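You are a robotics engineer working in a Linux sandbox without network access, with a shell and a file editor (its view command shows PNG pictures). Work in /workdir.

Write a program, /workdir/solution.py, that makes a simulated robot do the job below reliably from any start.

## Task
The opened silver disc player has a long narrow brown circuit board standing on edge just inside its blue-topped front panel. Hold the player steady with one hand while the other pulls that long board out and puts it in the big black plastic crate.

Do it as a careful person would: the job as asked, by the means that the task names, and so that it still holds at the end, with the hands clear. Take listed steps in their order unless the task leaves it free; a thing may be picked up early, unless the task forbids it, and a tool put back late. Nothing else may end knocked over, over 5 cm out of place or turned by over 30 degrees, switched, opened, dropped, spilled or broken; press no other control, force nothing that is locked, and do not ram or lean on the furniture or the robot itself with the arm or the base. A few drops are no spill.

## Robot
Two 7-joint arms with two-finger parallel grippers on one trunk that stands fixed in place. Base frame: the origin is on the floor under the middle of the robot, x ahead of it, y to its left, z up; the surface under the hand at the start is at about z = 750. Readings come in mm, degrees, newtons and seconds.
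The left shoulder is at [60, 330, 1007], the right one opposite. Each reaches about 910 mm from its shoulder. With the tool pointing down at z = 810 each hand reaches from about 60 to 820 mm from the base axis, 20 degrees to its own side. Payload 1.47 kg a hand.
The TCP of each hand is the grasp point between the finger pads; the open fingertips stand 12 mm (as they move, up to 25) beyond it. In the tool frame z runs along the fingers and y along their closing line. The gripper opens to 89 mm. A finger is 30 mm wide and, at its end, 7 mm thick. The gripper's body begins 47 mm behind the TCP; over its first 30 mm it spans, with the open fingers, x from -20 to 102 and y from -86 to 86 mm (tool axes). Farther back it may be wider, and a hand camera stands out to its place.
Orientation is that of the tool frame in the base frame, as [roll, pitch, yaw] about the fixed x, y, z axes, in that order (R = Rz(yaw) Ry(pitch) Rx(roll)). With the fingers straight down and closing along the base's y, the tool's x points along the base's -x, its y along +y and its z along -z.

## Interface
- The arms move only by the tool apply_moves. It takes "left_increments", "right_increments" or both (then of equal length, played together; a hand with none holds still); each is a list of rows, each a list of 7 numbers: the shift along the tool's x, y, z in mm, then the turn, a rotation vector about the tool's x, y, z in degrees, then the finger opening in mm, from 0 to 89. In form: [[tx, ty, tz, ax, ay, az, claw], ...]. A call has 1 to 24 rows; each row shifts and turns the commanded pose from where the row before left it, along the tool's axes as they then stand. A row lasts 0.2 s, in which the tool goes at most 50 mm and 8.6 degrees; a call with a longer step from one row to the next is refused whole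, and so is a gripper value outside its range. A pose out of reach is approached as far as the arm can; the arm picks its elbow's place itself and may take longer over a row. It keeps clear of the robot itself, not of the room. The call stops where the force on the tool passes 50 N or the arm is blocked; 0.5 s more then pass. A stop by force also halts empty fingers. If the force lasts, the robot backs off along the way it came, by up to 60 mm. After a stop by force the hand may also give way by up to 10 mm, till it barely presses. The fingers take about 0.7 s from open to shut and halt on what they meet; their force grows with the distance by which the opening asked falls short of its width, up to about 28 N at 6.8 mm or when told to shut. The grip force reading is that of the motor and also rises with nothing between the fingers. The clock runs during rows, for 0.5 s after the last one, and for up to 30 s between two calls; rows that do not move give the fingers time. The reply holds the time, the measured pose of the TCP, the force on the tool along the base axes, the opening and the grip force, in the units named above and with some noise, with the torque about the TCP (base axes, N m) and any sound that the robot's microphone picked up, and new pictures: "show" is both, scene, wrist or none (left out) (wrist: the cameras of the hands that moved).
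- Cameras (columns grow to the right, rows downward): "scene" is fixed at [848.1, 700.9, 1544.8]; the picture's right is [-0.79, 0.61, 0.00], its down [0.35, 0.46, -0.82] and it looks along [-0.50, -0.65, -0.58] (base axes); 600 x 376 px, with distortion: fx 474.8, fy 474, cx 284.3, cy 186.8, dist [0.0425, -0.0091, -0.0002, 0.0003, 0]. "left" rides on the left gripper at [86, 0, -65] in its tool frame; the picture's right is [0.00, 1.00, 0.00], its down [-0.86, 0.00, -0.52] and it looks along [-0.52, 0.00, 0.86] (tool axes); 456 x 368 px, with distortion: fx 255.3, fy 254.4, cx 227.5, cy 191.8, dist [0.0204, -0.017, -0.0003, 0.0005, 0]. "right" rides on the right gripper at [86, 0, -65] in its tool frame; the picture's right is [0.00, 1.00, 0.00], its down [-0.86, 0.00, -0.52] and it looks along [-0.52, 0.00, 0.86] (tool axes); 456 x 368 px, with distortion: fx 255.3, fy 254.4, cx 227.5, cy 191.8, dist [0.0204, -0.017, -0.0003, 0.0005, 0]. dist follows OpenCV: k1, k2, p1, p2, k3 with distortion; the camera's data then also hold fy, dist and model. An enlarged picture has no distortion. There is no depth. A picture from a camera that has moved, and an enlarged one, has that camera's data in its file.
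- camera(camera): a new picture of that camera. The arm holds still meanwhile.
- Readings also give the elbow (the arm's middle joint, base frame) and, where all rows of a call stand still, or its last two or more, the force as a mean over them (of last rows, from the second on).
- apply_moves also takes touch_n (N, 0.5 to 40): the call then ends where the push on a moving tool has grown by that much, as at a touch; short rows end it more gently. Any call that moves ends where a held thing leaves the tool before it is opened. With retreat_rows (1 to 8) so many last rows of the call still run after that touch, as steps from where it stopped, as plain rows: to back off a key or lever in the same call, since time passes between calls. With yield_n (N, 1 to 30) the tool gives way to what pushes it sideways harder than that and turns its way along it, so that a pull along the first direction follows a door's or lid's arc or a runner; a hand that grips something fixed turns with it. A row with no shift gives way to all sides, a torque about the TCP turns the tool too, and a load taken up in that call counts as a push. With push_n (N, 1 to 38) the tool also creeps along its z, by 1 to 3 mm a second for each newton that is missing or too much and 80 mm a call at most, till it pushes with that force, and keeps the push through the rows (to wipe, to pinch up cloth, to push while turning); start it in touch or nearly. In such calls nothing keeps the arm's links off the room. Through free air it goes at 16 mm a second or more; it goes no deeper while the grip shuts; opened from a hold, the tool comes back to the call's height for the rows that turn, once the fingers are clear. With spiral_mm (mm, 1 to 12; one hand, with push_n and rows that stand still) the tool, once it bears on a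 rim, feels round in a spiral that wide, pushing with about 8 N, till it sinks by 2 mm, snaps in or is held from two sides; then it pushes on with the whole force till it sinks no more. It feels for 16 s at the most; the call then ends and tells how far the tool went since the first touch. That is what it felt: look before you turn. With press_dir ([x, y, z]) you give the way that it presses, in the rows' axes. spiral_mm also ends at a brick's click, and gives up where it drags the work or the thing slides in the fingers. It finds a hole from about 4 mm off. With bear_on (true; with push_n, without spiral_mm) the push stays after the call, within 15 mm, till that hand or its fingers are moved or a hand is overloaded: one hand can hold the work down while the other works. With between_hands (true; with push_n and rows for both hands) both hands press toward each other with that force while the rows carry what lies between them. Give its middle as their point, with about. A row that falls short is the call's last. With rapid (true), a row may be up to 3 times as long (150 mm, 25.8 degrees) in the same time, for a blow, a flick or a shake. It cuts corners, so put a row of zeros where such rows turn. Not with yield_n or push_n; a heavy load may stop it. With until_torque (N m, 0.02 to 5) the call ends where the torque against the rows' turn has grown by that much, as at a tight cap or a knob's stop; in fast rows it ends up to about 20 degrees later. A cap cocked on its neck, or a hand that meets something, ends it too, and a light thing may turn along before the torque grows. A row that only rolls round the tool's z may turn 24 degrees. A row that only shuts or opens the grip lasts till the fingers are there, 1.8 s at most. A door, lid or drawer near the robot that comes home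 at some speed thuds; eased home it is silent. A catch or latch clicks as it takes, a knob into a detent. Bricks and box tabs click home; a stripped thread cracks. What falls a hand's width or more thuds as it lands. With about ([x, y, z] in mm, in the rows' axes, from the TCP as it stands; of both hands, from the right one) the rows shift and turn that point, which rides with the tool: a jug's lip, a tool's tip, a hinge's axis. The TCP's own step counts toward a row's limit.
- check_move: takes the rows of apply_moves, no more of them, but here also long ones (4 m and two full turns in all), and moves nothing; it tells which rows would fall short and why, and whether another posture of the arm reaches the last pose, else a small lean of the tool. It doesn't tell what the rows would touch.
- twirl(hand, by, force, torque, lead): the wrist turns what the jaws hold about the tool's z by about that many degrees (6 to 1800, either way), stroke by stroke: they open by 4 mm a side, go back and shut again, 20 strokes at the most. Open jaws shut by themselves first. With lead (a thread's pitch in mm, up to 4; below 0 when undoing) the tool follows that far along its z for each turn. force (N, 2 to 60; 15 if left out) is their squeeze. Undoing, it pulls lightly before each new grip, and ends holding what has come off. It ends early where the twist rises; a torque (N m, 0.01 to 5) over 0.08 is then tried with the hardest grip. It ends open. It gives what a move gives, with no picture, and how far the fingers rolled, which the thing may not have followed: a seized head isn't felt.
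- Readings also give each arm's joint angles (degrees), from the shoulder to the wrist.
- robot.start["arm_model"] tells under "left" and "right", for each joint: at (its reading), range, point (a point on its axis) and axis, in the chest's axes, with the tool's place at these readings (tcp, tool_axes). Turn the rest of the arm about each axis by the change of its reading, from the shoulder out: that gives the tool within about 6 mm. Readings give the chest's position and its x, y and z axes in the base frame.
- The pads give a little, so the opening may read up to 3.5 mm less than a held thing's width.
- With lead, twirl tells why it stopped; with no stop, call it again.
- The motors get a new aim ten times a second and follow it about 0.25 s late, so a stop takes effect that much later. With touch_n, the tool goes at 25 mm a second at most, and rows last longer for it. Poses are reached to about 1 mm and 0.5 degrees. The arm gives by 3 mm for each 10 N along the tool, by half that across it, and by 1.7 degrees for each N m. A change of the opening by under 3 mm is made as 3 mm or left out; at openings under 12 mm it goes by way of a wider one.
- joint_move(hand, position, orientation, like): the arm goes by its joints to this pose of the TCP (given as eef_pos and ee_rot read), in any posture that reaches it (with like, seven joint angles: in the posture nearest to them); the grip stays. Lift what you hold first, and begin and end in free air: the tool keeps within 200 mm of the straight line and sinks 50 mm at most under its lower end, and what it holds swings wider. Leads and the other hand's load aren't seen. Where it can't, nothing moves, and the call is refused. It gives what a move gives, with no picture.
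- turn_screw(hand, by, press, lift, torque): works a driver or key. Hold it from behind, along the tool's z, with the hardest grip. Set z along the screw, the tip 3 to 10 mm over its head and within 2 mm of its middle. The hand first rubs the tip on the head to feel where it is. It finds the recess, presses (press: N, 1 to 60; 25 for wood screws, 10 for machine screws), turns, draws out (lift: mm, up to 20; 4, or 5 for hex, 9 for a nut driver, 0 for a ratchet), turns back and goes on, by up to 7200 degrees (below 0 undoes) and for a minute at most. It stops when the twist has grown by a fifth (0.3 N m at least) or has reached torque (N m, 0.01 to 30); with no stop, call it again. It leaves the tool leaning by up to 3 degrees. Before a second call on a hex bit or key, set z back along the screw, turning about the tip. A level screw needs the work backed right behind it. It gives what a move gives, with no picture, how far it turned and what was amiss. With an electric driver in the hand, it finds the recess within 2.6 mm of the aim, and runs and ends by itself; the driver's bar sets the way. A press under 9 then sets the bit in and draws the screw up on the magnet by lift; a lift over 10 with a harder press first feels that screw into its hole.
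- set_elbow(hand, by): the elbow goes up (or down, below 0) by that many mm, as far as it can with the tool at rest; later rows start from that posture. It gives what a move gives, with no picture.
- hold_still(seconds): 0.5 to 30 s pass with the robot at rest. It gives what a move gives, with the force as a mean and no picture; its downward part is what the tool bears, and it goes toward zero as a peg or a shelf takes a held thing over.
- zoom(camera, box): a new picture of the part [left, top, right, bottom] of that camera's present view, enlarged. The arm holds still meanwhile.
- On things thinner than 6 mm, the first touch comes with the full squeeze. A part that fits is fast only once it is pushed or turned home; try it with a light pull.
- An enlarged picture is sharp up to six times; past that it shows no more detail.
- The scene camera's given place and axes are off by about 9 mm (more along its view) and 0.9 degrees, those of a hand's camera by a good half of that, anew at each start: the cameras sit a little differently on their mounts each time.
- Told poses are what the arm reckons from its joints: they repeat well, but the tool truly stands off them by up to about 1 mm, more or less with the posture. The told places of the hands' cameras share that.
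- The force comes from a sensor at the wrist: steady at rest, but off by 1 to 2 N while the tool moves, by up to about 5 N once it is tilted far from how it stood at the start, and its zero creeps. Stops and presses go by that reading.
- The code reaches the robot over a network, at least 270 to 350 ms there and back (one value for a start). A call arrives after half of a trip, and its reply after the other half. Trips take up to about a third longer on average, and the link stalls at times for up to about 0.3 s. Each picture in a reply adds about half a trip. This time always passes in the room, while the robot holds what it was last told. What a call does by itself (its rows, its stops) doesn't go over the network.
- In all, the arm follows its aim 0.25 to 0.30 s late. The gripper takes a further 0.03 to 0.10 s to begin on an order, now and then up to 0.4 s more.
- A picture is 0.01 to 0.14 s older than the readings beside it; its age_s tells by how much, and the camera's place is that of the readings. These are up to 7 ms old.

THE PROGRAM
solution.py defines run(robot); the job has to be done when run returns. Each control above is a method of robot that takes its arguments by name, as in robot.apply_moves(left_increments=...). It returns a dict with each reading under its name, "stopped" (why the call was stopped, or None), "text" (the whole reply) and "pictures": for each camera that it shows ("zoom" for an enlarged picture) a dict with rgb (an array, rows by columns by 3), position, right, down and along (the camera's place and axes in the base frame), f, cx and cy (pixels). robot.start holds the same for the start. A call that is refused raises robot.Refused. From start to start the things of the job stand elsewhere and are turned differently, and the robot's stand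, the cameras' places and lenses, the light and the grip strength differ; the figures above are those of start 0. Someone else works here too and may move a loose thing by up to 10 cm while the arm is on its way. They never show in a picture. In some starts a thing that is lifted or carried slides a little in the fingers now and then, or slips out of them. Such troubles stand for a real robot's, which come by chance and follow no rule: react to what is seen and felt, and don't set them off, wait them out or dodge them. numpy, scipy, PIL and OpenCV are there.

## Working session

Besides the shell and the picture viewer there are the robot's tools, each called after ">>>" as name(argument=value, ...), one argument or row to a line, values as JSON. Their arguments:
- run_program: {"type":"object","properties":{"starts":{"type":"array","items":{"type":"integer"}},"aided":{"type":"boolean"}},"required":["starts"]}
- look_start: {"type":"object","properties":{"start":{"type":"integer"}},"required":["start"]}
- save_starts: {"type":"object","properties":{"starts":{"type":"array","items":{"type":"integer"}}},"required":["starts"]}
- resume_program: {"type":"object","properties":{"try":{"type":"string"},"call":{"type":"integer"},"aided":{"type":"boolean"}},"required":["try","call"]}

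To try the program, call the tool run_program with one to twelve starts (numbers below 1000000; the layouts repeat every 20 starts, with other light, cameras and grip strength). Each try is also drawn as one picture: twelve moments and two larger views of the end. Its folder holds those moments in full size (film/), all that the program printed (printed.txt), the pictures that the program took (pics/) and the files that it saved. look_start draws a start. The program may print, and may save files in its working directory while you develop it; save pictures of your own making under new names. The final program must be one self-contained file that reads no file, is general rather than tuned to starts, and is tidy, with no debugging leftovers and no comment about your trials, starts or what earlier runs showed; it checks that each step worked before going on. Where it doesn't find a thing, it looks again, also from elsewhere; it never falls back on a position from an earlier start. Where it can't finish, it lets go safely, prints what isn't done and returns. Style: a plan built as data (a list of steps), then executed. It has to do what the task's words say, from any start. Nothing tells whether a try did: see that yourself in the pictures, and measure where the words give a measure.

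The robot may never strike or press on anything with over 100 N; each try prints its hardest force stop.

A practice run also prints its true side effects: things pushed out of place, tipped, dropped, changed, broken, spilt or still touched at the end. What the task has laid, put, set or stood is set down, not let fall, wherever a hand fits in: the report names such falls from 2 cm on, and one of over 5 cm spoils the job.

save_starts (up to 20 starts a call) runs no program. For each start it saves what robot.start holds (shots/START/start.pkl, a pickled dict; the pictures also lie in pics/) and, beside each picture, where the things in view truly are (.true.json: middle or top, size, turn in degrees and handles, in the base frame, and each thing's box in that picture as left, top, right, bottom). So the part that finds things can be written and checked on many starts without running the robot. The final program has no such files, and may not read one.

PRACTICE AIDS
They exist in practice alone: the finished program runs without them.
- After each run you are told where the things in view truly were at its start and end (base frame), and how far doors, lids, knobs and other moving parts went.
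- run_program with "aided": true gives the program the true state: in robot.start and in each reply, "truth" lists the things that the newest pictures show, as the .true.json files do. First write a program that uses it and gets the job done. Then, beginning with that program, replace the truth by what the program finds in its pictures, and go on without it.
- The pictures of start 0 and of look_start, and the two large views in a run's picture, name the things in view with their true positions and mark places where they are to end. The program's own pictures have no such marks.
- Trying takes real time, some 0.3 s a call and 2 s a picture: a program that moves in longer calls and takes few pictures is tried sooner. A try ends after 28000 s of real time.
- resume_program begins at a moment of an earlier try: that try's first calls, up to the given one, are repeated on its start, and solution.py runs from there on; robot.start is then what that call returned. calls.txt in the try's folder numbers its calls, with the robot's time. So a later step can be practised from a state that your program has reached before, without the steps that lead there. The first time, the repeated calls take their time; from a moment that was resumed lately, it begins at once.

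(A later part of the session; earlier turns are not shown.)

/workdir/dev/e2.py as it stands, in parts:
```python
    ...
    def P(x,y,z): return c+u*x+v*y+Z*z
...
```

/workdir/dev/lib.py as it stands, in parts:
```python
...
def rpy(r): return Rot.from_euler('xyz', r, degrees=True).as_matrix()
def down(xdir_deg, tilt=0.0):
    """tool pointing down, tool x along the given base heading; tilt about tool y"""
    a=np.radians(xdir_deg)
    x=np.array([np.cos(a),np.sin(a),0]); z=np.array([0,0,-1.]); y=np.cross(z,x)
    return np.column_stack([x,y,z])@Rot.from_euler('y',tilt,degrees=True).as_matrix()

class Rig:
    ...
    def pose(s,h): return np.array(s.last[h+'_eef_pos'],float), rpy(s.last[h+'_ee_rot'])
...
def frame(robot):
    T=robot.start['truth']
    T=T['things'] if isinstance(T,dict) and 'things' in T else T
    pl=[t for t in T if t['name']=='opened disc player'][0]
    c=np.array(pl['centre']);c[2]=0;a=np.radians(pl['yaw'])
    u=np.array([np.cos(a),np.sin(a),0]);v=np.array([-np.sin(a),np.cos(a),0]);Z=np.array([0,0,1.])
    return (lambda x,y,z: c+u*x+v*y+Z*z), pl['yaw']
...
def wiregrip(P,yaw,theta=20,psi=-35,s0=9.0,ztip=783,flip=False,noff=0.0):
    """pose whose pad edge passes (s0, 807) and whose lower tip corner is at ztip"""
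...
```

View /workdir/dev/m.png

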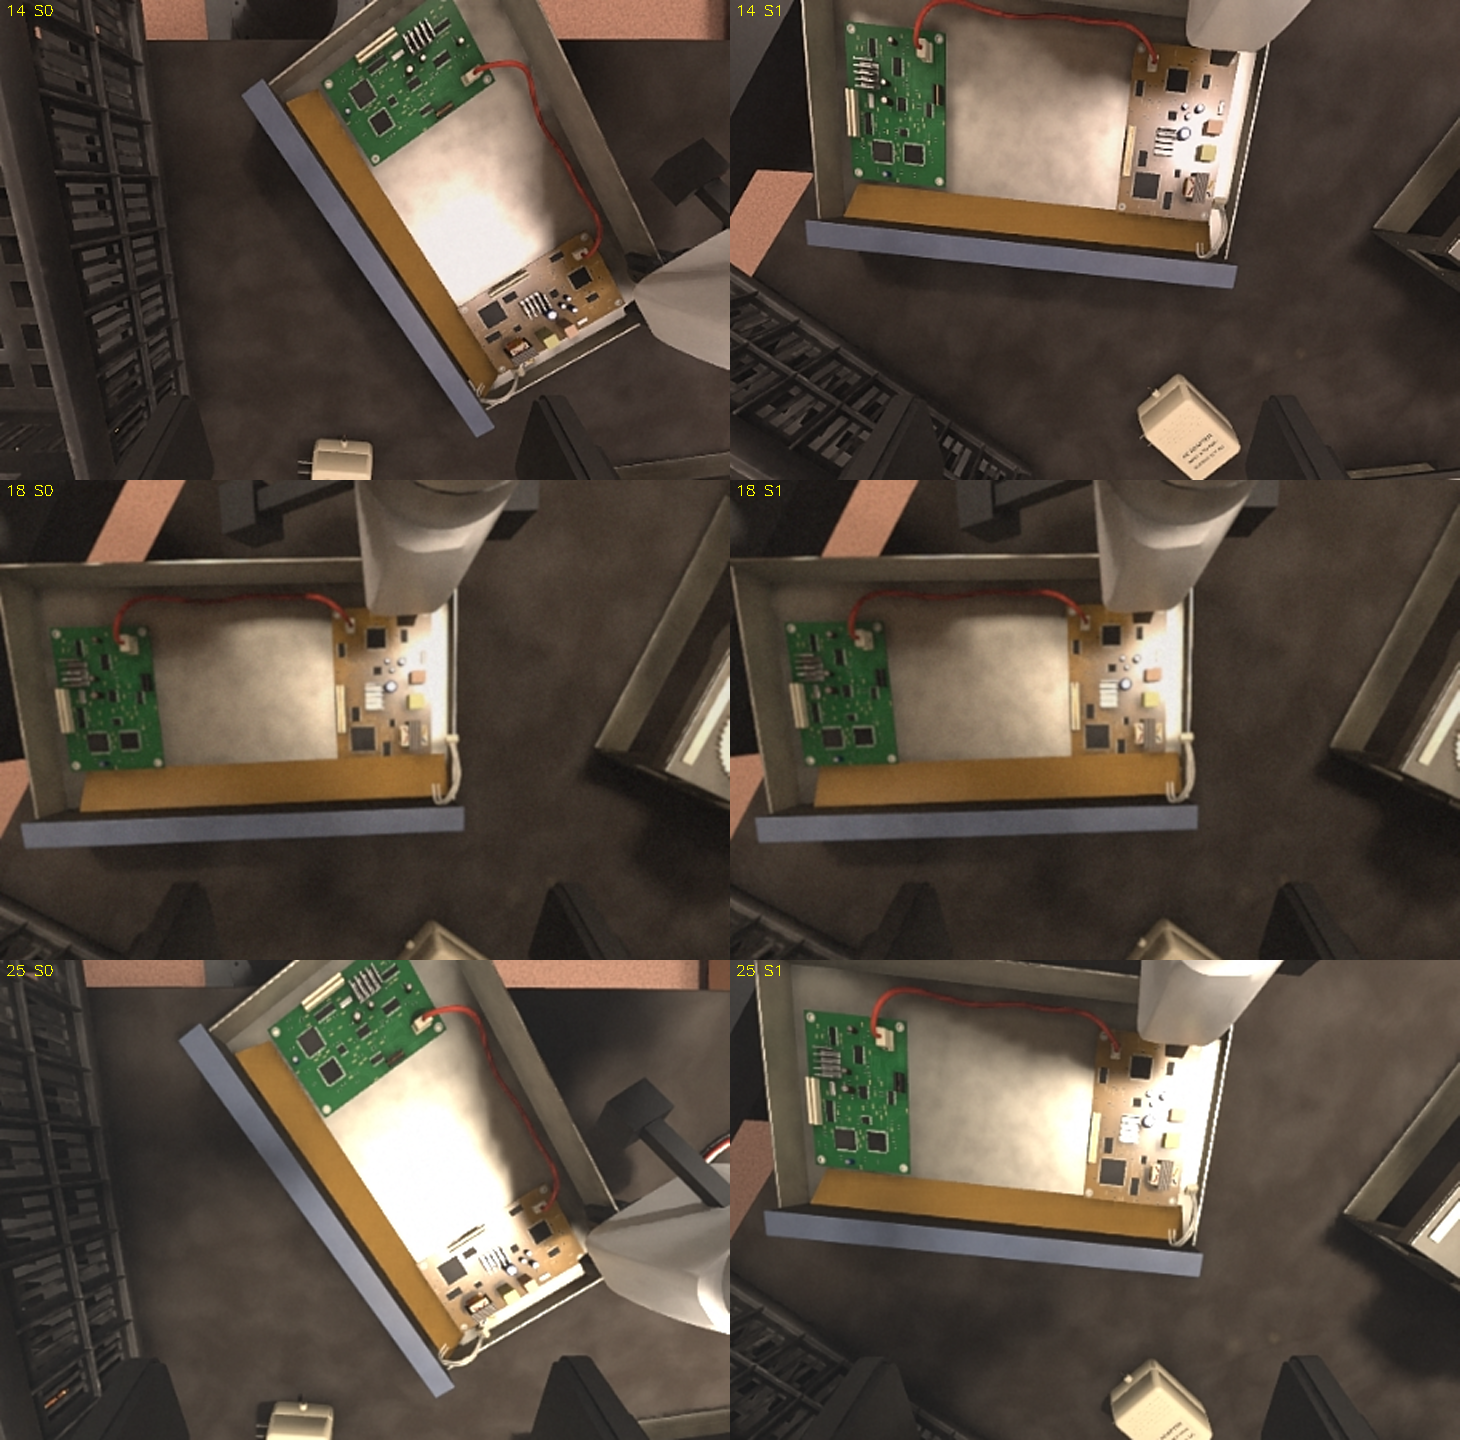

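```bash
cd /workdir; for f in 004_start8 005_start2 007_start4; do echo == $f; sed -n '/^def run/,$p' runs/$f/solution.py | head -50; cut -c1-190 runs/$f/printed.txt | tail -12; done | head -150
```

```text
== 004_start8
def run(robot):
    g=Rig(robot); P,yaw=frame(robot)
    R=down(yaw+180)
    g.go('left',P(-69,-160,950),down(yaw+120),claw=30)
    g.go('left',P(-69,-160,860),R); zoomat(g,'left','c1',P(-75,-160,800),3)
    g.go('left',P(-69,-160,812),R,touch_n=4); zoomat(g,'left','c2',P(-75,-160,800),3)
    g.grip('left',0); zoomat(g,'left','c3',P(-75,-160,800),3); zoomat(g,'scene','s3',P(-75,-100,800),3)
    for i,z in enumerate([814,816,818,820,823,826,830,835]):
        g.go('left',P(-69,-160,z),R); truth(g)
        if i%2: zoomat(g,'scene',f't{i}',P(-75,-60,800),3)
    zoomat(g,'left','c4',P(-75,-160,820),3)
left at [554.9 269.9 822.8] err [-0.3 -0.4 -0.2] 0.7 F [-1.1, 1.4, -6.8] M [0.34, -0.38, -0.5] w 18.5 J [140.7, -25.3, -131.4, 119.6, -25.7, 46.3, -30.5] elb [206.0, 399.0, 1256.9]
   TRUE {'name': 'opened disc player', 'centre': [387.0, 228.0, 782.0], 'size': [217.0, 350.0, 56.0], 'yaw': 127.0, 'tilt': 2, 'foot_top_z': [748.0, 817.0]}
   TRUE {'name': 'long front panel board', 'centre': [439.0, 173.0, 787.0], 'size': [25.0, 327.0, 56.0], 'yaw': 127.0, 'tilt': 2, 'foot_top_z': [755.0, 820.0]}
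left at [555.5 270.8 825.5] err [ 0.3  0.5 -0.5] 0.2 F [-1.2, 2.1, -2.8] M [0.21, -0.75, -0.62] w 15.0 J [140.4, -24.7, -131.1, 119.9, -26.0, 46.1, -30.8] elb [203.9, 398.2, 1258.9]
   TRUE {'name': 'opened disc player', 'centre': [391.0, 215.0, 778.0], 'size': [217.0, 350.0, 56.0], 'yaw': 131.0, 'tilt': 0, 'foot_top_z': [750.0, 806.0]}
   TRUE {'name': 'long front panel board', 'centre': [461.0, 149.0, 841.0], 'size': [25.0, 327.0, 56.0], 'yaw': 131.0, 'tilt': 37, 'foot_top_z': [764.0, 919.0]}
left at [554.4 270.2 831.9] err [-0.8 -0.1  1.9] 1.2 F [-1.1, 0.4, -0.1] M [0.04, -0.04, -0.1] w 6.3 J [139.6, -24.4, -130.2, 119.3, -24.4, 47.6, -31.2] elb [202.0, 398.0, 1260.1]
   TRUE {'name': 'opened disc player', 'centre': [391.0, 215.0, 778.0], 'size': [217.0, 350.0, 56.0], 'yaw': 131.0, 'tilt': 0, 'foot_top_z': [750.0, 806.0]}
   TRUE {'name': 'long front panel board', 'centre': [459.0, 148.0, 840.0], 'size': [25.0, 327.0, 56.0], 'yaw': 133.0, 'tilt': 35, 'foot_top_z': [767.0, 914.0]}
left at [556.4 270.  835.1] err [ 1.2 -0.3  0.1] 0.3 F [-1.3, 0.6, 0.2] M [0.0, -0.01, -0.12] w 6.3 J [139.7, -24.2, -130.0, 119.0, -24.8, 47.9, -31.7] elb [200.8, 396.9, 1260.0]
   TRUE {'name': 'opened disc player', 'centre': [391.0, 215.0, 778.0], 'size': [217.0, 350.0, 56.0], 'yaw': 131.0, 'tilt': 0, 'foot_top_z': [750.0, 806.0]}
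   TRUE {'name': 'long front panel board', 'centre': [460.0, 148.0, 840.0], 'size': [25.0, 327.0, 56.0], 'yaw': 133.0, 'tilt': 35, 'foot_top_z': [770.0, 910.0]}
== 005_start2
def run(robot):
    g=Rig(robot); P,yaw=frame(robot)
    RL=down(yaw+60)
    g.go('left',P(10,0,1000),RL,claw=0)
    g.go('left',P(10,0,800),RL)
    g.go('left',P(10,0,765),RL,touch_n=4)
    g.last=robot.apply_moves(left_increments=[[0,0,0,0,0,0,0]]*10,push_n=25,bear_on=True); print(g.last['text'][:400])
    p,R=wiregrip(P,yaw,theta=20,s0=11)
    g.go('right',p-R[:,2]*150+[0,-50,0],R,claw=16)
    g.go('right',p-R[:,2]*45,R); zoomat(g,'right','c1',P(-75,-160,800),3)
    g.go('right',p,R,touch_n=4); zoomat(g,'right','c2',P(-75,-160,800),3)
    g.grip('right',0); zoomat(g,'right','c3',P(-75,-160,800),3); g.shot('scene','s3'); truth(g)
    for i in range(14):
        d=R.T@np.array([0,0,1.0 if i<10 else 5])
        g.last=robot.apply_moves(right_increments=[[*d,0,0,0,0]]+[[0]*7]*2)
        l=g.last; print(i,l['right_eef_pos'],'F',l['right_force'],'M',l['right_moment'],'w',l['right_gripper_width'],'LF',l['left_force'],l['stopped'],[x for x in l['text'].split('\n') if 'sound' in x or 'hear' in x])
        if i%3==0: truth(g)
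    truth(g); zoomat(g,'right','c4',P(-75,-160,820),3); g.shot('scene','s4')
8 [559.8, 276.6, 820.9] F [-0.3, 0.0, -0.5] M [0.04, -0.09, -0.01] w 4.3 LF [-9.4, 2.8, 24.2] None []
9 [559.6, 276.9, 821.4] F [-0.3, 0.1, -0.5] M [0.02, -0.08, -0.01] w 4.3 LF [-9.2, 2.7, 23.9] None []
   TRUE {'name': 'opened disc player', 'centre': [385.0, 238.0, 778.0], 'size': [217.0, 350.0, 56.0], 'yaw': 124.0, 'tilt': 0, 'foot_top_z': [750.0, 806.0]}
   TRUE {'name': 'long front panel board', 'centre': [434.0, 181.0, 792.0], 'size': [25.0, 327.0, 56.0], 'yaw': 124.0, 'tilt': 1, 'foot_top_z': [762.0, 821.0]}
10 [559.1, 276.6, 827.0] F [-0.3, 0.0, -0.5] M [0.03, -0.08, -0.02] w 4.3 LF [-8.9, 2.9, 23.8] None []
11 [559.2, 276.2, 831.8] F [-0.2, 0.1, -0.3] M [0.01, -0.06, -0.01] w 4.3 LF [-8.8, 3.1, 23.8] None []
12 [559.3, 275.8, 836.5] F [-0.1, 0.5, -0.2] M [-0.02, -0.04, 0.01] w 4.3 LF [-8.5, 2.9, 23.4] None []
   TRUE {'name': 'opened disc player', 'centre': [385.0, 238.0, 778.0], 'size': [217.0, 350.0, 56.0], 'yaw': 124.0, 'tilt': 0, 'foot_top_z': [750.0, 806.0]}
   TRUE {'name': 'long front panel board', 'centre': [433.0, 180.0, 807.0], 'size': [25.0, 327.0, 56.0], 'yaw': 124.0, 'tilt': 1, 'foot_top_z': [777.0, 836.0]}
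13 [559.0, 275.5, 841.7] F [-0.1, 0.2, -0.5] M [0.0, -0.05, 0.0] w 4.3 LF [-9.5, 1.7, 26.1] None []
   TRUE {'name': 'opened disc player', 'centre': [385.0, 238.0, 778.0], 'size': [217.0, 350.0, 56.0], 'yaw': 124.0, 'tilt': 0, 'foot_top_z': [750.0, 806.0]}
   TRUE {'name': 'long front panel board', 'centre': [433.0, 180.0, 812.0], 'size': [25.0, 327.0, 56.0], 'yaw': 124.0, 'tilt': 1, 'foot_top_z': [782.0, 842.0]}
== 007_start4
def run(robot):
    g=Rig(robot); P,yaw=frame(robot)
    RL=down(yaw+60)
    g.go('left',P(10,0,1000),RL,claw=0)
    g.go('left',P(10,0,790),RL)
    g.go('left',P(10,0,765),RL,touch_n=4)
    g.last=robot.apply_moves(left_increments=[[0,0,0,0,0,0,0]]*10,push_n=30,bear_on=True); print(g.last['stopped'],g.last['left_force'],g.last['left_eef_pos'])
    p,R=wiregrip(P,yaw,theta=25,s0=10)
    g.go('right',p-R[:,2]*100+[0,-30,50],R,claw=16)
    g.go('right',p-R[:,2]*35,R)
left at [ 378.8  246.  1000. ] err [ 0.4 -0.3  0. ] 0.4 F [-0.1, 0.1, 0.1] M [-0.02, -0.02, 0.01] w 0.0 J [60.4, -36.9, -36.7, 137.2, -21.7, 75.2, -140.8] elb [17.1, 469.0, 1266.9]
left at [379.6 246.1 790. ] err [ 1.2 -0.2  0. ] 0.4 F [0.1, 0.3, 0.1] M [-0.06, 0.01, 0.01] w 0.0 J [71.1, -9.7, -59.5, 157.1, -17.8, 28.7, -148.1] elb [94.9, 367.0, 1300.0]
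STOP stopped in row 1 (left hand): the force on the tool changed by as much as was asked; the commanded pose now lies on the row's line, as far along as the tool got
left at [379.  245.5 777.3] err [ 0.6 -0.8 12.3] 0.5 F [0.1, 0.4, 0.7] M [0.01, -0.01, -0.01] w 0.0 J [74.7, -5.4, -62.1, 157.8, -11.5, 24.8, -152.6] elb [103.9, 345.1, 1301.0]
stopped in row 3 (left hand): the force on the tool passed its limit at 65 N (the readings are from after the stop); the commanded pose is now the measured one [-0.5, -0.8, 1.1] [380.8, 244.
right at [558.1 204.8 952.3] err [-0.5  0.6 -0.3] 0.2 F [0.5, -0.2, 0.8] M [-0.03, 0.05, 0.04] w 16.1 J [55.2, 44.1, -22.1, 64.5, 39.1, 61.2, -63.5] elb [212.0, -144.9, 1183.0]
right at [559.4 261.5 843.3] err [ 0.3 -0.2 -0.4] 0.2 F [0.6, -0.1, 0.9] M [-0.04, 0.07, 0.04] w 16.1 J [54.1, 61.1, -17.5, 51.8, 39.7, 54.7, -61.0] elb [238.1, -111.9, 1105.2]
```

```bash
cd /workdir; tail -12 runs/013_start14/calls.txt | tr '\n' ';'; echo; tail -10 runs/013_start18/calls.txt | tr '\n' ';'
cat >> dev/lib.py <<'E'

def things(r):
    T=r.get('truth',[]); return T['things'] if isinstance(T,dict) else T
def tboard(r):
    return [(t['centre'],t['yaw'],t['tilt'],t['foot_top_z']) for t in things(r) if 'panel b' in t['name']]
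E
cat > dev/e14.py <<'E'
import io,contextlib,json
def run(robot):
    g=Rig(robot); P,yaw=frame(robot); g.claw['left']=0
    cr=np.array([400,-183,835.])
    log=open('log.txt','w')
    def go(h,p,R,**kw):
        with contextlib.redirect_stdout(log): l=g.go(h,p,R,**kw)
        if l['stopped']: print('stop',np.round(g.pose(h)[0]-p,1),l['stopped'][:70],l[h+'_force'])
        return l
    def grip(h,c): 
        with contextlib.redirect_stdout(log): g.grip(h,c)
    def st(n):
        r=robot.camera(camera='right'); Image.fromarray(r['pictures']['right']['rgb']).save(n+'.png')
        q,Q=g.pose('right'); b=tboard(r)
        print(n,b,b and np.round(Q.T@(b[0][0]-q)),'w',r['right_gripper_width'],'F',r['right_force'],'M',r['right_moment'])
    p,R=wiregrip(P,yaw,theta=23,s0=7,ztip=777,psi=-36,noff=5)
    go('right',p-R[:,2]*130,R); st('a')
    go('right',p-R[:,2]*45,R,claw=20); st('b')
    go('right',p,R,touch_n=3); st('c'); grip('right',0); st('d')
    p=g.pose('right')[0]
    go('right',p+[0,0,25],R,step=3); st('e')
    go('right',p+[0,-10,85],R,step=10); st('f')
    roll=Rot.from_rotvec((P(0,1,0)-P(0,0,0))*-12,degrees=True).as_matrix()
    R2=Rot.from_euler('z',-3,degrees=True).as_matrix()@roll@R
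    go('right',p+[-10,-70,225],R2,step=30)
    q=np.array([cr[0]+135,cr[1]+70,p[2]+225])
    go('right',q,R2,step=30); st('g')
    q[2]=937; go('right',q,R2,touch_n=3)
    q=np.array([cr[0]+98,cr[1]+56,912]); go('right',q,R2,touch_n=3)
    q[2]=795; go('right',q,R2,touch_n=2.5); st('h')
    grip('right',24)
    q=g.pose('right')[0]; go('right',q-R2[:,2]*40,R2,touch_n=4); go('right',q-R2[:,2]*40+[0,0,150],R2,step=20)
    grip('left',18); go('left',P(101,-125,950),down(yaw+90),step=20)
E
cat dev/lib.py dev/e14.py > solution.py
```

```text
15 28.1 s apply_moves;16 30.2 s apply_moves;17 30.6 s camera;18 33.2 s apply_moves;19 34.7 s apply_moves;20 38.3 s apply_moves;21 38.7 s camera;22 41.3 s apply_moves;23 41.7 s camera;24 42.3 s camera;25 43.8 s apply_moves;26 46.5 s apply_moves;
15 29.8 s apply_moves;16 32.1 s apply_moves;17 33.9 s apply_moves;18 36.7 s apply_moves;19 37.0 s camera;20 38.2 s apply_moves;21 38.5 s camera;22 38.9 s camera;23 40.3 s apply_moves;24 42.9 s apply_moves;
```

>>> resume_program(
  try="013_start14",
  call=24,
  aided=true,
)

```text
start 14: the program crashed; ended at 46 s after 2 calls; force stops 0; side effects: disc player is still touched; front board was dropped, not set down; long front panel board was let fall 10 cm into its place; picture: runs/015_start14/film.png
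truly, at the start (base frame, mm): opened disc player middle [384.0, 238.0, 778.0], turned 124.0 degrees; long front panel board middle [433.0, 180.0, 781.0], turned 124.0 degrees; plastic crate middle [400.0, -183.0, 835.0], turned 180.0 degrees; white loom plug middle [278.0, 227.0, 770.0], turned 124.0 degrees; green logic board middle [281.0, 176.0, 766.0], turned 124.0 degrees; red wiring loom middle [334.0, 299.0, 772.0]; power supply board middle [474.0, 310.0, 772.0], turned 124.0 degrees
truly, at the end (base frame, mm): opened disc player middle [385.0, 239.0, 778.0], turned 124.0 degrees; long front panel board middle [425.0, 188.0, 775.0], turned 124.0 degrees; plastic crate middle [400.0, -183.0, 835.0], turned 180.0 degrees; power supply board middle [475.0, 311.0, 772.0], turned 124.0 degrees; red wiring loom middle [336.0, 299.0, 772.0]; tied cable bundle middle [390.0, 530.0, 756.0], turned 115.0 degrees; adapter cover middle [672.0, 116.0, 787.0], turned 85.0 degrees; white loom plug middle [279.0, 228.0, 770.0], turned 124.0 degrees; wall adapter middle [665.0, 109.0, 761.0], turned 85.0 degrees; green logic board middle [282.0, 177.0, 766.0], turned 124.0 degrees; video tape mechanism middle [733.0, 502.0, 807.0], turned 99.0 degrees; slim hard drive middle [906.0, 179.0, 788.0], turned -133.0 degrees; medium transformer middle [630.0, -130.0, 774.0], turned 105.0 degrees; disc loader frame middle [921.0, 183.0, 765.0], turned -133.0 degrees; video recorder chassis middle [863.0, 522.0, 874.0], turned 99.0 degrees
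Traceback (most recent call last):
  File "solution.py", line 92, in run
    go('right',p-R[:,2]*130,R); st('a')
                                ~~^^^^^
  File "solution.py", line 90, in st
    print(n,b,b and np.round(Q.T@(b[0][0]-q)),'w',r['right_gripper_width'],'F',r['right_force'],'M',r['right_moment'])
                                                  ~^^^^^^^^^^^^^^^^^^^^^^^
KeyError: 'right_gripper_width'
```

```bash
cd /workdir; sed -i "s/'w',r\['right_gripper_width'\],'F',r\['right_force'\],'M',r\['right_moment'\]/'w',g.last['right_gripper_width'],'F',g.last['right_force'],'M',g.last['right_moment']/" dev/e14.py
sed -i "s/^    g=Rig(robot); P,yaw=frame(robot); g.claw\['left'\]=0/    robot.start={**robot.start,**robot.hold_still(seconds=.5),'truth':robot.start['truth']}; g=Rig(robot); P,yaw=frame(robot); g.claw['left']=0/" dev/e14.py; cat dev/lib.py dev/e14.py > solution.py
```

```text
(no output)
```

>>> resume_program(
  try="013_start14",
  call=24,
  aided=true,
)

```text
start 14: the program ran to its end; ended at 91 s after 25 calls; force stops 0; side effects: none; picture: runs/016_start14/film.png
truly, at the start (base frame, mm): opened disc player middle [384.0, 238.0, 778.0], turned 124.0 degrees; long front panel board middle [433.0, 180.0, 781.0], turned 124.0 degrees; plastic crate middle [400.0, -183.0, 835.0], turned 180.0 degrees; white loom plug middle [278.0, 227.0, 770.0], turned 124.0 degrees; green logic board middle [281.0, 176.0, 766.0], turned 124.0 degrees; red wiring loom middle [334.0, 299.0, 772.0]; power supply board middle [474.0, 310.0, 772.0], turned 124.0 degrees
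truly, at the end (base frame, mm): opened disc player middle [385.0, 239.0, 778.0], turned 124.0 degrees; long front panel board middle [367.0, -213.0, 774.0], turned 101.0 degrees; plastic crate middle [400.0, -183.0, 835.0], turned 180.0 degrees; power supply board middle [475.0, 311.0, 772.0], turned 124.0 degrees; red wiring loom middle [336.0, 299.0, 772.0]; tied cable bundle middle [390.0, 530.0, 756.0], turned 115.0 degrees; medium transformer middle [630.0, -130.0, 774.0], turned 105.0 degrees; white loom plug middle [279.0, 228.0, 770.0], turned 124.0 degrees; small transformer middle [660.0, -230.0, 767.0], turned 70.0 degrees; green logic board middle [282.0, 177.0, 766.0], turned 124.0 degrees; case screw middle [716.0, -211.0, 753.0], turned -140.0 degrees; case screw middle [710.0, -265.0, 753.0], turned -20.0 degrees; medium heat sink middle [670.0, -330.0, 765.0], turned 100.0 degrees; case screw middle [742.0, -184.0, 753.0], turned 165.0 degrees; case screw middle [740.0, -238.0, 753.0], turned 110.0 degrees; adapter cover middle [530.0, -460.0, 787.0], turned 102.0 degrees
a [([425.0, 188.0, 775.0], 124.0, 46, [747.0, 804.0])] [ -98. -128.  123.] w 88.8 F [-0.2, 0.0, 0.2] M [-0.01, -0.02, 0.0]
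b [([424.0, 188.0, 775.0], 124.0, 46, [747.0, 804.0])] [ -98. -128.   36.] w 19.6 F [0.1, -0.2, 0.1] M [0.0, 0.01, 0.0]
c [([424.0, 188.0, 775.0], 124.0, 46, [747.0, 804.0])] [ -98. -129.   -8.] w 19.6 F [0.1, 0.2, 0.2] M [-0.04, 0.01, 0.0]
d [([422.0, 192.0, 778.0], 120.0, 10, [746.0, 811.0])] [ -97. -131.   -5.] w 4.4 F [-1.1, 1.0, 4.8] M [0.05, 0.06, 0.0]
e [([423.0, 190.0, 799.0], 120.0, 9, [766.0, 831.0])] [ -98. -130.   -6.] w 4.4 F [-0.1, 0.2, -0.3] M [0.0, -0.06, -0.01]
f [([423.0, 181.0, 864.0], 120.0, 9, [832.0, 896.0])] [ -98. -129.   -6.] w 4.4 F [-0.1, 0.1, -0.8] M [0.03, -0.06, 0.0]
g [([400.0, -194.0, 993.0], 121.0, 21, [951.0, 1035.0])] [-109. -122.    1.] w 4.4 F [-0.5, 0.3, -0.1] M [-0.03, -0.1, -0.03]
stop [ 1.  -0.2 26.6] stopped in row 3 (right hand): the force on the tool changed by as muc [1.0, 0.3, 0.3]
h [([360.0, -205.0, 787.0], 118.0, 22, [754.0, 820.0])] [-101. -128.   -5.] w 4.4 F [1.0, 0.3, 0.3] M [-0.11, 0.07, 0.16]
```

```bash
cd /workdir; sed -i "s/psi=-36,noff=5/psi=-36,noff=1/; s/claw=20/claw=24/; s/ztip=777/ztip=778/" dev/e14.py; cat dev/lib.py dev/e14.py > solution.py
```

```text
(no output)
```

>>> resume_program(
  try="013_start18",
  call=22,
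  aided=true,
)

```text
start 18: the program ran to its end; ended at 87 s after 25 calls; force stops 0; side effects: front board was dropped, not set down; long front panel board was let fall 7 cm into its place; picture: runs/017_start18/film.png
truly, at the start (base frame, mm): opened disc player middle [384.0, 238.0, 778.0], turned 124.0 degrees; long front panel board middle [433.0, 180.0, 781.0], turned 124.0 degrees; plastic crate middle [400.0, -183.0, 835.0], turned 180.0 degrees; white loom plug middle [278.0, 227.0, 770.0], turned 124.0 degrees; green logic board middle [281.0, 176.0, 766.0], turned 124.0 degrees; red wiring loom middle [334.0, 299.0, 772.0]
truly, at the end (base frame, mm): opened disc player middle [385.0, 239.0, 778.0], turned 124.0 degrees; long front panel board middle [430.0, 193.0, 780.0], turned 131.0 degrees; plastic crate middle [400.0, -183.0, 835.0], turned 180.0 degrees; power supply board middle [475.0, 311.0, 772.0], turned 124.0 degrees; red wiring loom middle [335.0, 299.0, 772.0]; tied cable bundle middle [390.0, 530.0, 756.0], turned 115.0 degrees; medium transformer middle [630.0, -130.0, 774.0], turned 105.0 degrees; small transformer middle [660.0, -230.0, 767.0], turned 70.0 degrees; white loom plug middle [279.0, 228.0, 770.0], turned 124.0 degrees; case screw middle [716.0, -211.0, 753.0], turned -140.0 degrees; green logic board middle [282.0, 177.0, 766.0], turned 124.0 degrees; case screw middle [710.0, -265.0, 753.0], turned -20.0 degrees; medium heat sink middle [670.0, -330.0, 765.0], turned 100.0 degrees; case screw middle [742.0, -184.0, 753.0], turned 165.0 degrees; video tape mechanism middle [733.0, 502.0, 807.0], turned 99.0 degrees; case screw middle [740.0, -238.0, 753.0], turned 110.0 degrees
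a [([430.0, 193.0, 781.0], 131.0, 64, [749.0, 812.0])] [ -91. -126.  122.] w 88.8 F [0.0, -0.3, 0.7] M [0.02, -0.03, -0.01]
b [([430.0, 193.0, 781.0], 131.0, 64, [749.0, 812.0])] [ -92. -128.   34.] w 24.0 F [-0.1, -0.1, 0.1] M [0.01, -0.04, -0.02]
stop [ -1.  -10.4  27.7] stopped in row 2 (right hand): the force on the tool changed by as muc [-1.5, 0.9, 1.0]
c [([430.0, 193.0, 781.0], 131.0, 64, [749.0, 812.0])] [ -92. -126.   19.] w 23.7 F [-1.5, 0.9, 1.0] M [0.02, -0.05, -0.02]
d [([430.0, 193.0, 781.0], 131.0, 64, [749.0, 812.0])] [ -91. -127.   17.] w 0.0 F [-0.2, 0.3, 0.7] M [-0.06, -0.05, -0.03]
e [([430.0, 193.0, 781.0], 131.0, 64, [749.0, 812.0])] [-101. -128.   41.] w 0.0 F [-0.3, 0.1, 0.3] M [-0.03, -0.06, -0.03]
f [([430.0, 193.0, 781.0], 131.0, 64, [749.0, 812.0])] [-115. -125.  100.] w 0.0 F [-0.1, 0.1, 0.3] M [-0.04, -0.03, -0.02]
g [([430.0, 193.0, 781.0], 131.0, 64, [749.0, 812.0])] [ 92. -94. 405.] w 0.0 F [-0.3, 0.3, 0.2] M [-0.05, -0.07, -0.03]
h [([430.0, 193.0, 781.0], 131.0, 64, [749.0, 812.0])] [251. -91. 191.] w 0.0 F [-0.2, 0.0, 0.5] M [-0.05, -0.05, -0.02]
```

```bash
cd /workdir; python3 - <<'E'
import cv2,numpy as np,glob
rows=[]
for d in ('016_start14','017_start18'):
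    rows.append(np.hstack([cv2.imread(f'runs/{d}/{n}.png') for n in 'bcdf']))
cv2.imwrite('dev/m.png',np.vstack(rows))
E
```

```text
(no output)
```

View /workdir/dev/m.png

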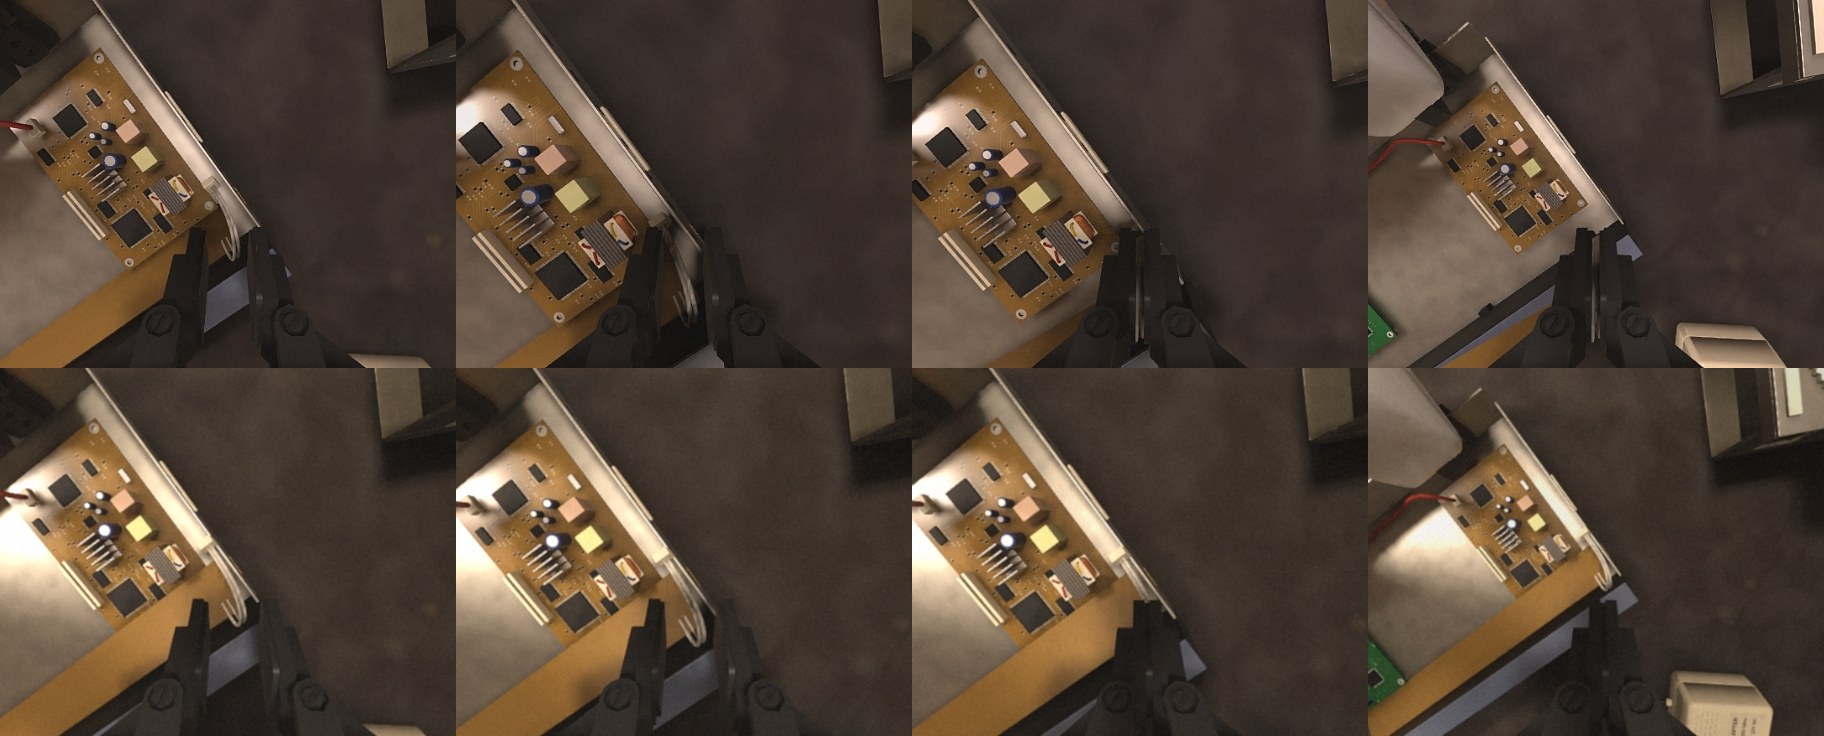

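```bash
cd /workdir; cat > dev/e15.py <<'E'
def run(robot):
    def show(n,l): 
        print(n,l['right_eef_pos'],l['right_ee_rot'],'F',l['right_force'],'M',l['right_moment'],'w',l['right_gripper_width'],'POP' if 'pop' in l['text'] else '',l['stopped'] or '',round(l['time'],1)); return l
    l=show('zero',robot.hold_still(seconds=1))
    l=show('shut',robot.apply_moves(right_increments=[[0]*7]*12,yield_n=1))
    l=show('still',robot.hold_still(seconds=1))
    R=rpy(l['right_ee_rot'])
    for i in range(8):
        l=show('pull',robot.apply_moves(right_increments=[[*map(float,R.T@[0,0,1.]),0,0,0,0]]*2))
    print(tboard(robot.camera(camera='right')))
E
cat dev/lib.py dev/e15.py > solution.py; head -13 runs/013_start18/calls.txt | tr '\n' ';'
```

```text
1 1.7 s apply_moves;2 4.7 s apply_moves;3 6.0 s apply_moves;4 8.5 s apply_moves;5 9.7 s apply_moves;6 10.9 s apply_moves;7 13.8 s apply_moves;8 17.5 s apply_moves;9 19.7 s apply_moves;10 22.8 s apply_moves;11 24.0 s apply_moves;12 24.3 s camera;13 27.3 s apply_moves;
```

>>> resume_program(
  try="013_start18",
  call=10,
  aided=true,
)

```text
start 18: the program ran to its end; ended at 40 s after 12 calls; force stops 0; side effects: disc player is still touched; front board is still touched; picture: runs/018_start18/film.png
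truly, at the start (base frame, mm): opened disc player middle [384.0, 238.0, 778.0], turned 124.0 degrees; long front panel board middle [433.0, 180.0, 781.0], turned 124.0 degrees; plastic crate middle [400.0, -183.0, 835.0], turned 180.0 degrees; white loom plug middle [278.0, 227.0, 770.0], turned 124.0 degrees; green logic board middle [281.0, 176.0, 766.0], turned 124.0 degrees; red wiring loom middle [334.0, 299.0, 772.0]
truly, at the end (base frame, mm): opened disc player middle [384.0, 239.0, 778.0], turned 124.0 degrees; long front panel board middle [429.0, 186.0, 802.0], turned 122.0 degrees; plastic crate middle [400.0, -183.0, 835.0], turned 180.0 degrees; power supply board middle [474.0, 311.0, 772.0], turned 124.0 degrees; red wiring loom middle [335.0, 299.0, 772.0]; tied cable bundle middle [390.0, 530.0, 756.0], turned 115.0 degrees; adapter cover middle [672.0, 116.0, 787.0], turned 85.0 degrees; wall adapter middle [665.0, 109.0, 761.0], turned 85.0 degrees; white loom plug middle [278.0, 228.0, 770.0], turned 124.0 degrees; green logic board middle [281.0, 177.0, 766.0], turned 124.0 degrees; video tape mechanism middle [733.0, 502.0, 807.0], turned 99.0 degrees; slim hard drive middle [906.0, 179.0, 788.0], turned -133.0 degrees; disc loader frame middle [921.0, 183.0, 765.0], turned -133.0 degrees; video recorder chassis middle [863.0, 522.0, 874.0], turned 99.0 degrees; medium transformer middle [630.0, -130.0, 774.0], turned 105.0 degrees; recorder main board middle [867.0, 518.0, 867.0], turned 99.0 degrees
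zero [560.9, 276.7, 807.3] [179.8, -24.7, 86.2] F [-1.4, 0.7, 0.2] M [0.0, -0.07, -0.04] w 13.6   24.6
shut [559.1, 276.7, 807.1] [-179.6, -24.7, 86.8] F [-0.2, 0.4, 0.2] M [0.01, -0.12, 0.04] w 4.8   28.0
still [559.1, 276.7, 807.1] [-179.6, -24.7, 86.8] F [0.1, 0.3, 0.2] M [0.0, -0.12, 0.06] w 4.8   29.8
pull [559.1, 276.7, 807.3] [-179.6, -24.7, 86.8] F [0.9, 1.2, -3.0] M [0.06, -0.18, 0.07] w 4.8   31.1
pull [559.0, 276.7, 807.3] [-179.6, -24.7, 86.8] F [1.3, 1.0, -7.8] M [0.1, -0.17, 0.07] w 4.8   32.3
pull [559.6, 277.5, 813.7] [-179.7, -24.8, 86.7] F [-0.3, 0.1, -0.4] M [0.02, -0.1, -0.03] w 4.8 POP  33.5
pull [559.4, 277.4, 815.2] [-179.6, -24.7, 86.6] F [-0.5, 0.0, -0.3] M [0.04, -0.13, -0.04] w 4.8   34.8
pull [559.3, 277.3, 817.7] [-179.6, -24.8, 86.6] F [-0.4, -0.1, -0.2] M [0.04, -0.11, -0.03] w 4.8   36.0
pull [559.1, 277.1, 819.2] [-179.6, -24.8, 86.6] F [-0.2, 0.0, -0.3] M [0.04, -0.1, -0.02] w 4.8   37.2
pull [559.1, 277.2, 821.2] [-179.6, -24.7, 86.6] F [-0.3, 0.1, -0.3] M [0.02, -0.12, -0.03] w 4.8   38.5
pull [558.8, 277.2, 823.4] [-179.6, -24.7, 86.6] F [-0.4, -0.1, -0.3] M [0.05, -0.12, -0.04] w 4.8   39.7
[([429.0, 186.0, 802.0], 122.0, 2, [769.0, 835.0])]
```

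```bash
cd /workdir; cat > dev/vv.py <<'E'
import pickle,numpy as np,cv2,glob
from scipy.spatial.transform import Rotation as Rot
def proj(p,X,d=np.zeros(6)):
    R=np.column_stack([p['right'],p['down'],p['along']])
    pos=np.array(p['position'])+R@d[:3]; R=R@Rot.from_rotvec(d[3:6],degrees=True).as_matrix()
    q=(X-pos)@R; z=np.maximum(q[...,2],1); x,y=q[...,0]/z,q[...,1]/z
    if 'dist' in p:
        k=p['dist'];r2=np.minimum(x*x+y*y,2);s=1+k[0]*r2+k[1]*r2*r2
        x,y=x*s+2*k[2]*x*y+k[3]*(r2+2*x*x),y*s+k[2]*(r2+2*y*y)+2*k[3]*x*y
    return np.stack([p['f']*x+p['cx'],p.get('fy',p['f'])*y+p['cy']],-1)
def rect(p,c,yaw,z,hx,hy,res=1.,d=np.zeros(6)):
    a=np.radians(yaw);u=np.array([np.cos(a),np.sin(a),0]);v=np.array([-np.sin(a),np.cos(a),0])
    gx,gy=np.meshgrid(np.arange(-hx,hx+.01,res),np.arange(hy,-hy-.01,-res))
    X=np.array([c[0],c[1],z])+gx[...,None]*u+gy[...,None]*v
    uv=proj(p,X,d).astype('f4')
    return cv2.remap(p['rgb'],uv[...,0],uv[...,1],cv2.INTER_CUBIC)
def tr(p,name):
    T=p['truth']; T=T['things'] if isinstance(T,dict) else T
    return [t for t in T if t['name']==name][0]
def gam(im,g=.5): return (255*(im/255.)**g).astype('u1')
E
python3 - <<'E'
import sys; sys.path.insert(0,'dev')
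from vv import *
rows=[]
for z in (920,762):
  row=[]
  for s in (10,11,12,13):
    p=pickle.load(open(f'runs/009_start{s}/C1.pkl','rb')); c=tr(p,'plastic crate')['centre']
    im=gam(rect(p,c,0,z,230,180),.6)
    for x in (-200,200):
        for y in (-150,150): cv2.drawMarker(im,(230+x,180+y),(255,255,0),cv2.MARKER_CROSS,9)
    row.append(im)
  rows.append(np.hstack(row))
row=[]
for s in (14,15,16,17):
    p=pickle.load(open(f'runs/009_start{s}/C1.pkl','rb')); c=tr(p,'plastic crate')['centre']
    row.append(gam(rect(p,c,0,920,230,180),.6))
rows.append(np.hstack(row))
cv2.imwrite('dev/m.png',np.vstack(rows)[:,:,::-1])
E
```

```text
(no output)
```

View /workdir/dev/m.png

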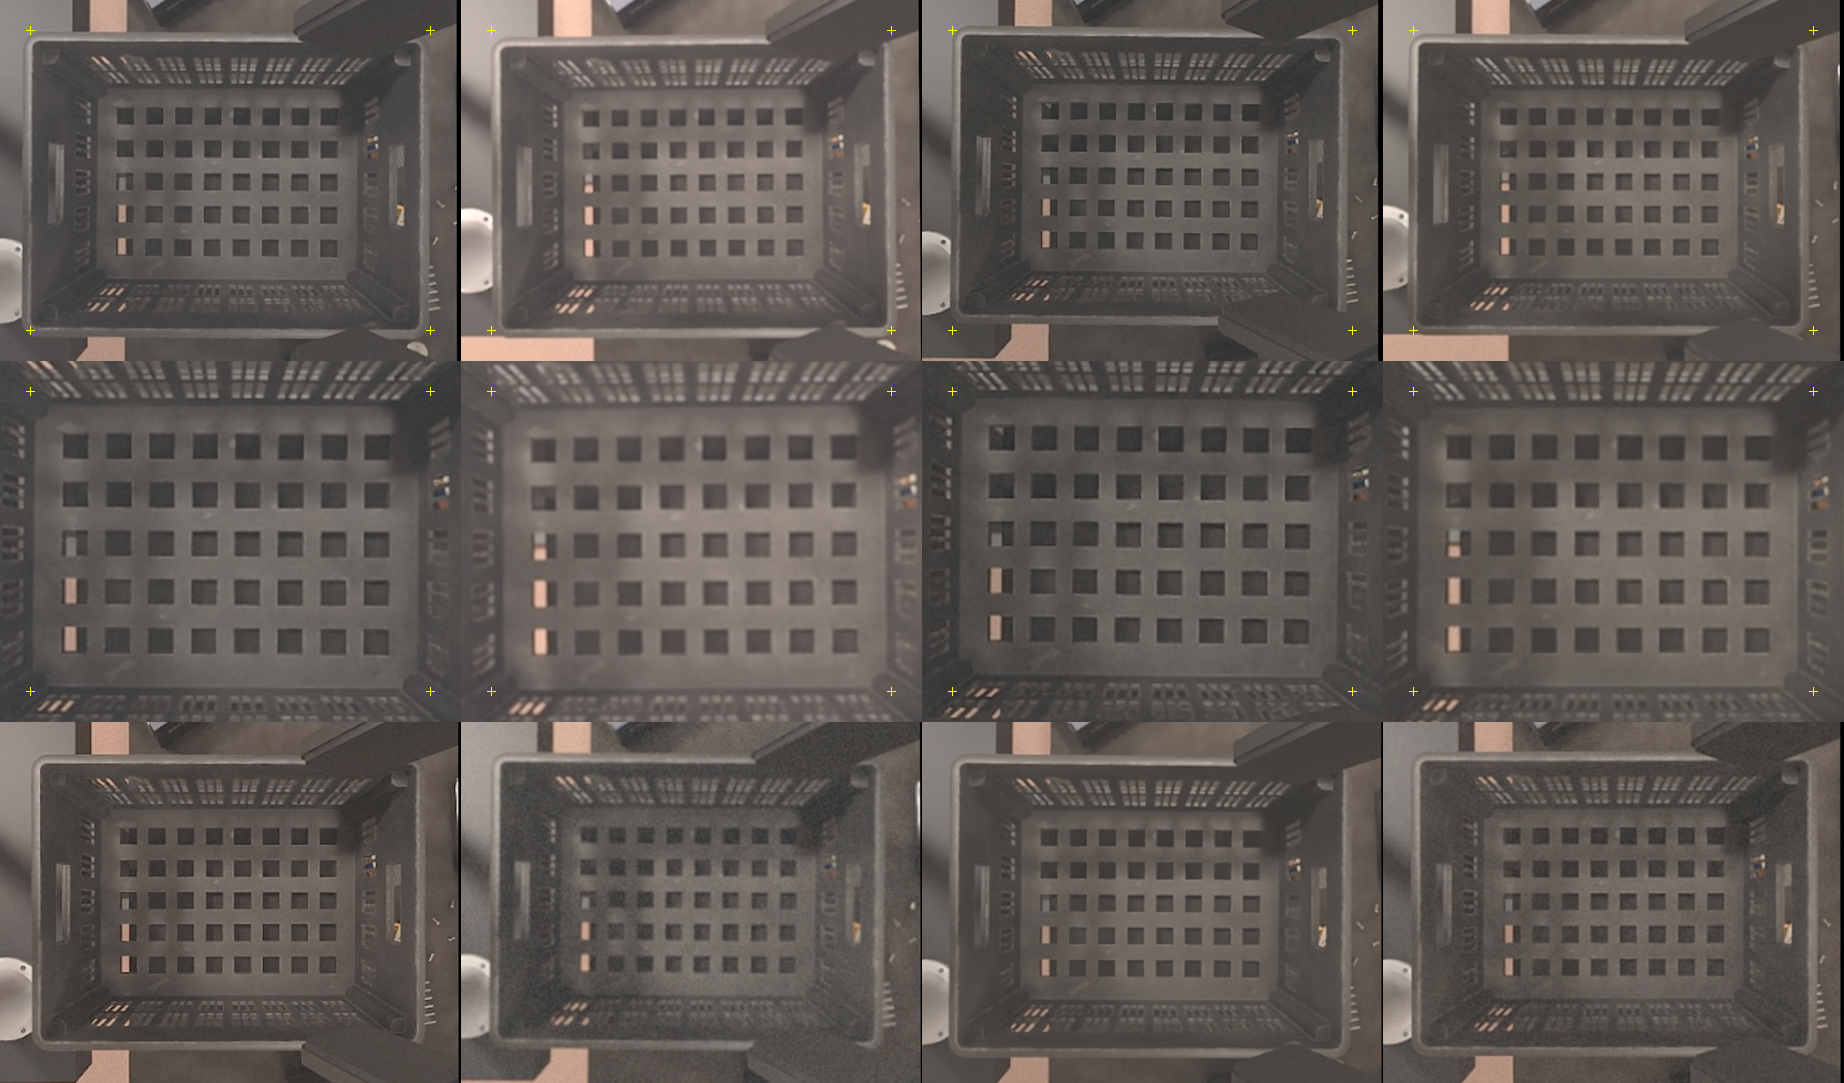

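```bash
cd /workdir; python3 - <<'E'
import sys; sys.path.insert(0,'dev')
from vv import *
import json
tiles=[];S={}
def add(p,c,tag):
    for k,(x0,x1,y0,y1,z) in dict(panel=(-101,-96,-150,150,805),psu=(-45,65,-148,-83,761),green=(-44,56,90,150,761),floor=(-50,60,-50,60,752),table=(-190,-150,-150,0,750)).items():
        a=np.radians(124);u=np.array([np.cos(a),np.sin(a),0]);v=np.array([-np.sin(a),np.cos(a),0])
        gx,gy=np.meshgrid(np.linspace(x0,x1,12),np.linspace(y0,y1,12))
        uv=proj(p,np.array([c[0],c[1],z])+gx[...,None]*u+gy[...,None]*v).reshape(-1,2)
        H,W=p['rgb'].shape[:2]; ok=(uv[:,0]>0)&(uv[:,0]<W-1)&(uv[:,1]>0)&(uv[:,1]<min(H-1,240 if tag!='scene' else 999))
        if ok.sum()>30:
            px=p['rgb'][uv[ok,1].astype(int),uv[ok,0].astype(int)].astype(float)
            S.setdefault((k,tag),[]).append(np.median(px,0))
    S.setdefault(('all',tag),[]).append(np.median(p['rgb'].reshape(-1,3),0))
for s in range(20):
    st=pickle.load(open(f'shots/{s}/start.pkl','rb'))
    c={0:(434,288)}.get(s,(384,188) if s in(1,3,5,7,9,11,13) else (384,238))
    for cam in('left','right'): add(st['pictures'][cam],c,'start')
    tiles.append(rect(st['pictures']['left'],c,124,785,150,210,1.6))
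for s in range(10,18):
    for n in('L1','L2','L3','R1','R2','R3'):
        p=pickle.load(open(f'runs/009_start{s}/{n}.pkl','rb')); add(p,tr(p,'opened disc player')['centre'],n[0])
for k in sorted(S):
    A=np.array(S[k]); t=A.sum(1)
    f=lambda v:'%5.2f %5.2f %5.2f'%(v.min(),np.median(v),v.max())
    print('%-18s'%str(k),len(A),'lum',f(t/3),'| B-R',f((A[:,2]-A[:,0])/t),'| G',f((2*A[:,1]-A[:,0]-A[:,2])/t))
cv2.imwrite('dev/m.png',np.vstack([np.hstack(tiles[:10]),np.hstack(tiles[10:])])[:,:,::-1])
E
```

```text
('all', 'L')       24 lum 47.00 57.33 72.00 | B-R -0.13 -0.10 -0.08 | G -0.02 -0.01  0.03
('all', 'R')       24 lum 48.33 55.50 77.33 | B-R -0.12 -0.11 -0.08 | G -0.03 -0.01  0.00
('all', 'start')   40 lum 37.33 50.17 66.33 | B-R -0.15 -0.10 -0.05 | G -0.03 -0.00  0.03
('floor', 'L')     17 lum 103.67 165.83 217.17 | B-R -0.11 -0.09 -0.06 | G  0.00  0.00  0.03
('floor', 'R')     16 lum 97.00 182.67 254.67 | B-R -0.11 -0.07 -0.00 | G -0.01  0.00  0.03
('floor', 'start') 40 lum 197.17 233.42 255.00 | B-R -0.12 -0.04  0.01 | G -0.02  0.02  0.05
('green', 'L')     8 lum 49.33 55.08 96.83 | B-R -0.04 -0.02 -0.01 | G  0.18  0.26  0.36
('green', 'start') 40 lum 55.17 73.75 144.33 | B-R -0.07 -0.03  0.02 | G  0.08  0.27  0.41
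('panel', 'L')     16 lum 88.33 103.75 125.33 | B-R  0.01  0.03  0.06 | G -0.04 -0.03 -0.01
('panel', 'R')     16 lum 90.83 104.42 129.33 | B-R  0.02  0.03  0.05 | G -0.04 -0.04 -0.02
('panel', 'start') 40 lum 92.33 126.33 187.83 | B-R -0.04  0.01  0.07 | G -0.04 -0.02  0.00
('psu', 'L')       24 lum 59.50 94.42 127.00 | B-R -0.27 -0.20 -0.16 | G -0.01  0.02  0.05
('psu', 'R')       24 lum 86.33 97.00 123.67 | B-R -0.27 -0.23 -0.17 | G -0.01  0.03  0.04
('psu', 'start')   40 lum 78.33 104.92 143.17 | B-R -0.30 -0.21 -0.12 | G -0.01  0.02  0.06
('table', 'L')     8 lum 45.17 49.17 62.33 | B-R -0.12 -0.10 -0.07 | G -0.01 -0.01  0.01
('table', 'R')     8 lum 43.67 51.83 64.67 | B-R -0.11 -0.10 -0.08 | G -0.03 -0.01  0.00
('table', 'start') 40 lum 45.33 56.00 74.33 | B-R -0.15 -0.11 -0.07 | G -0.04 -0.01  0.02
```

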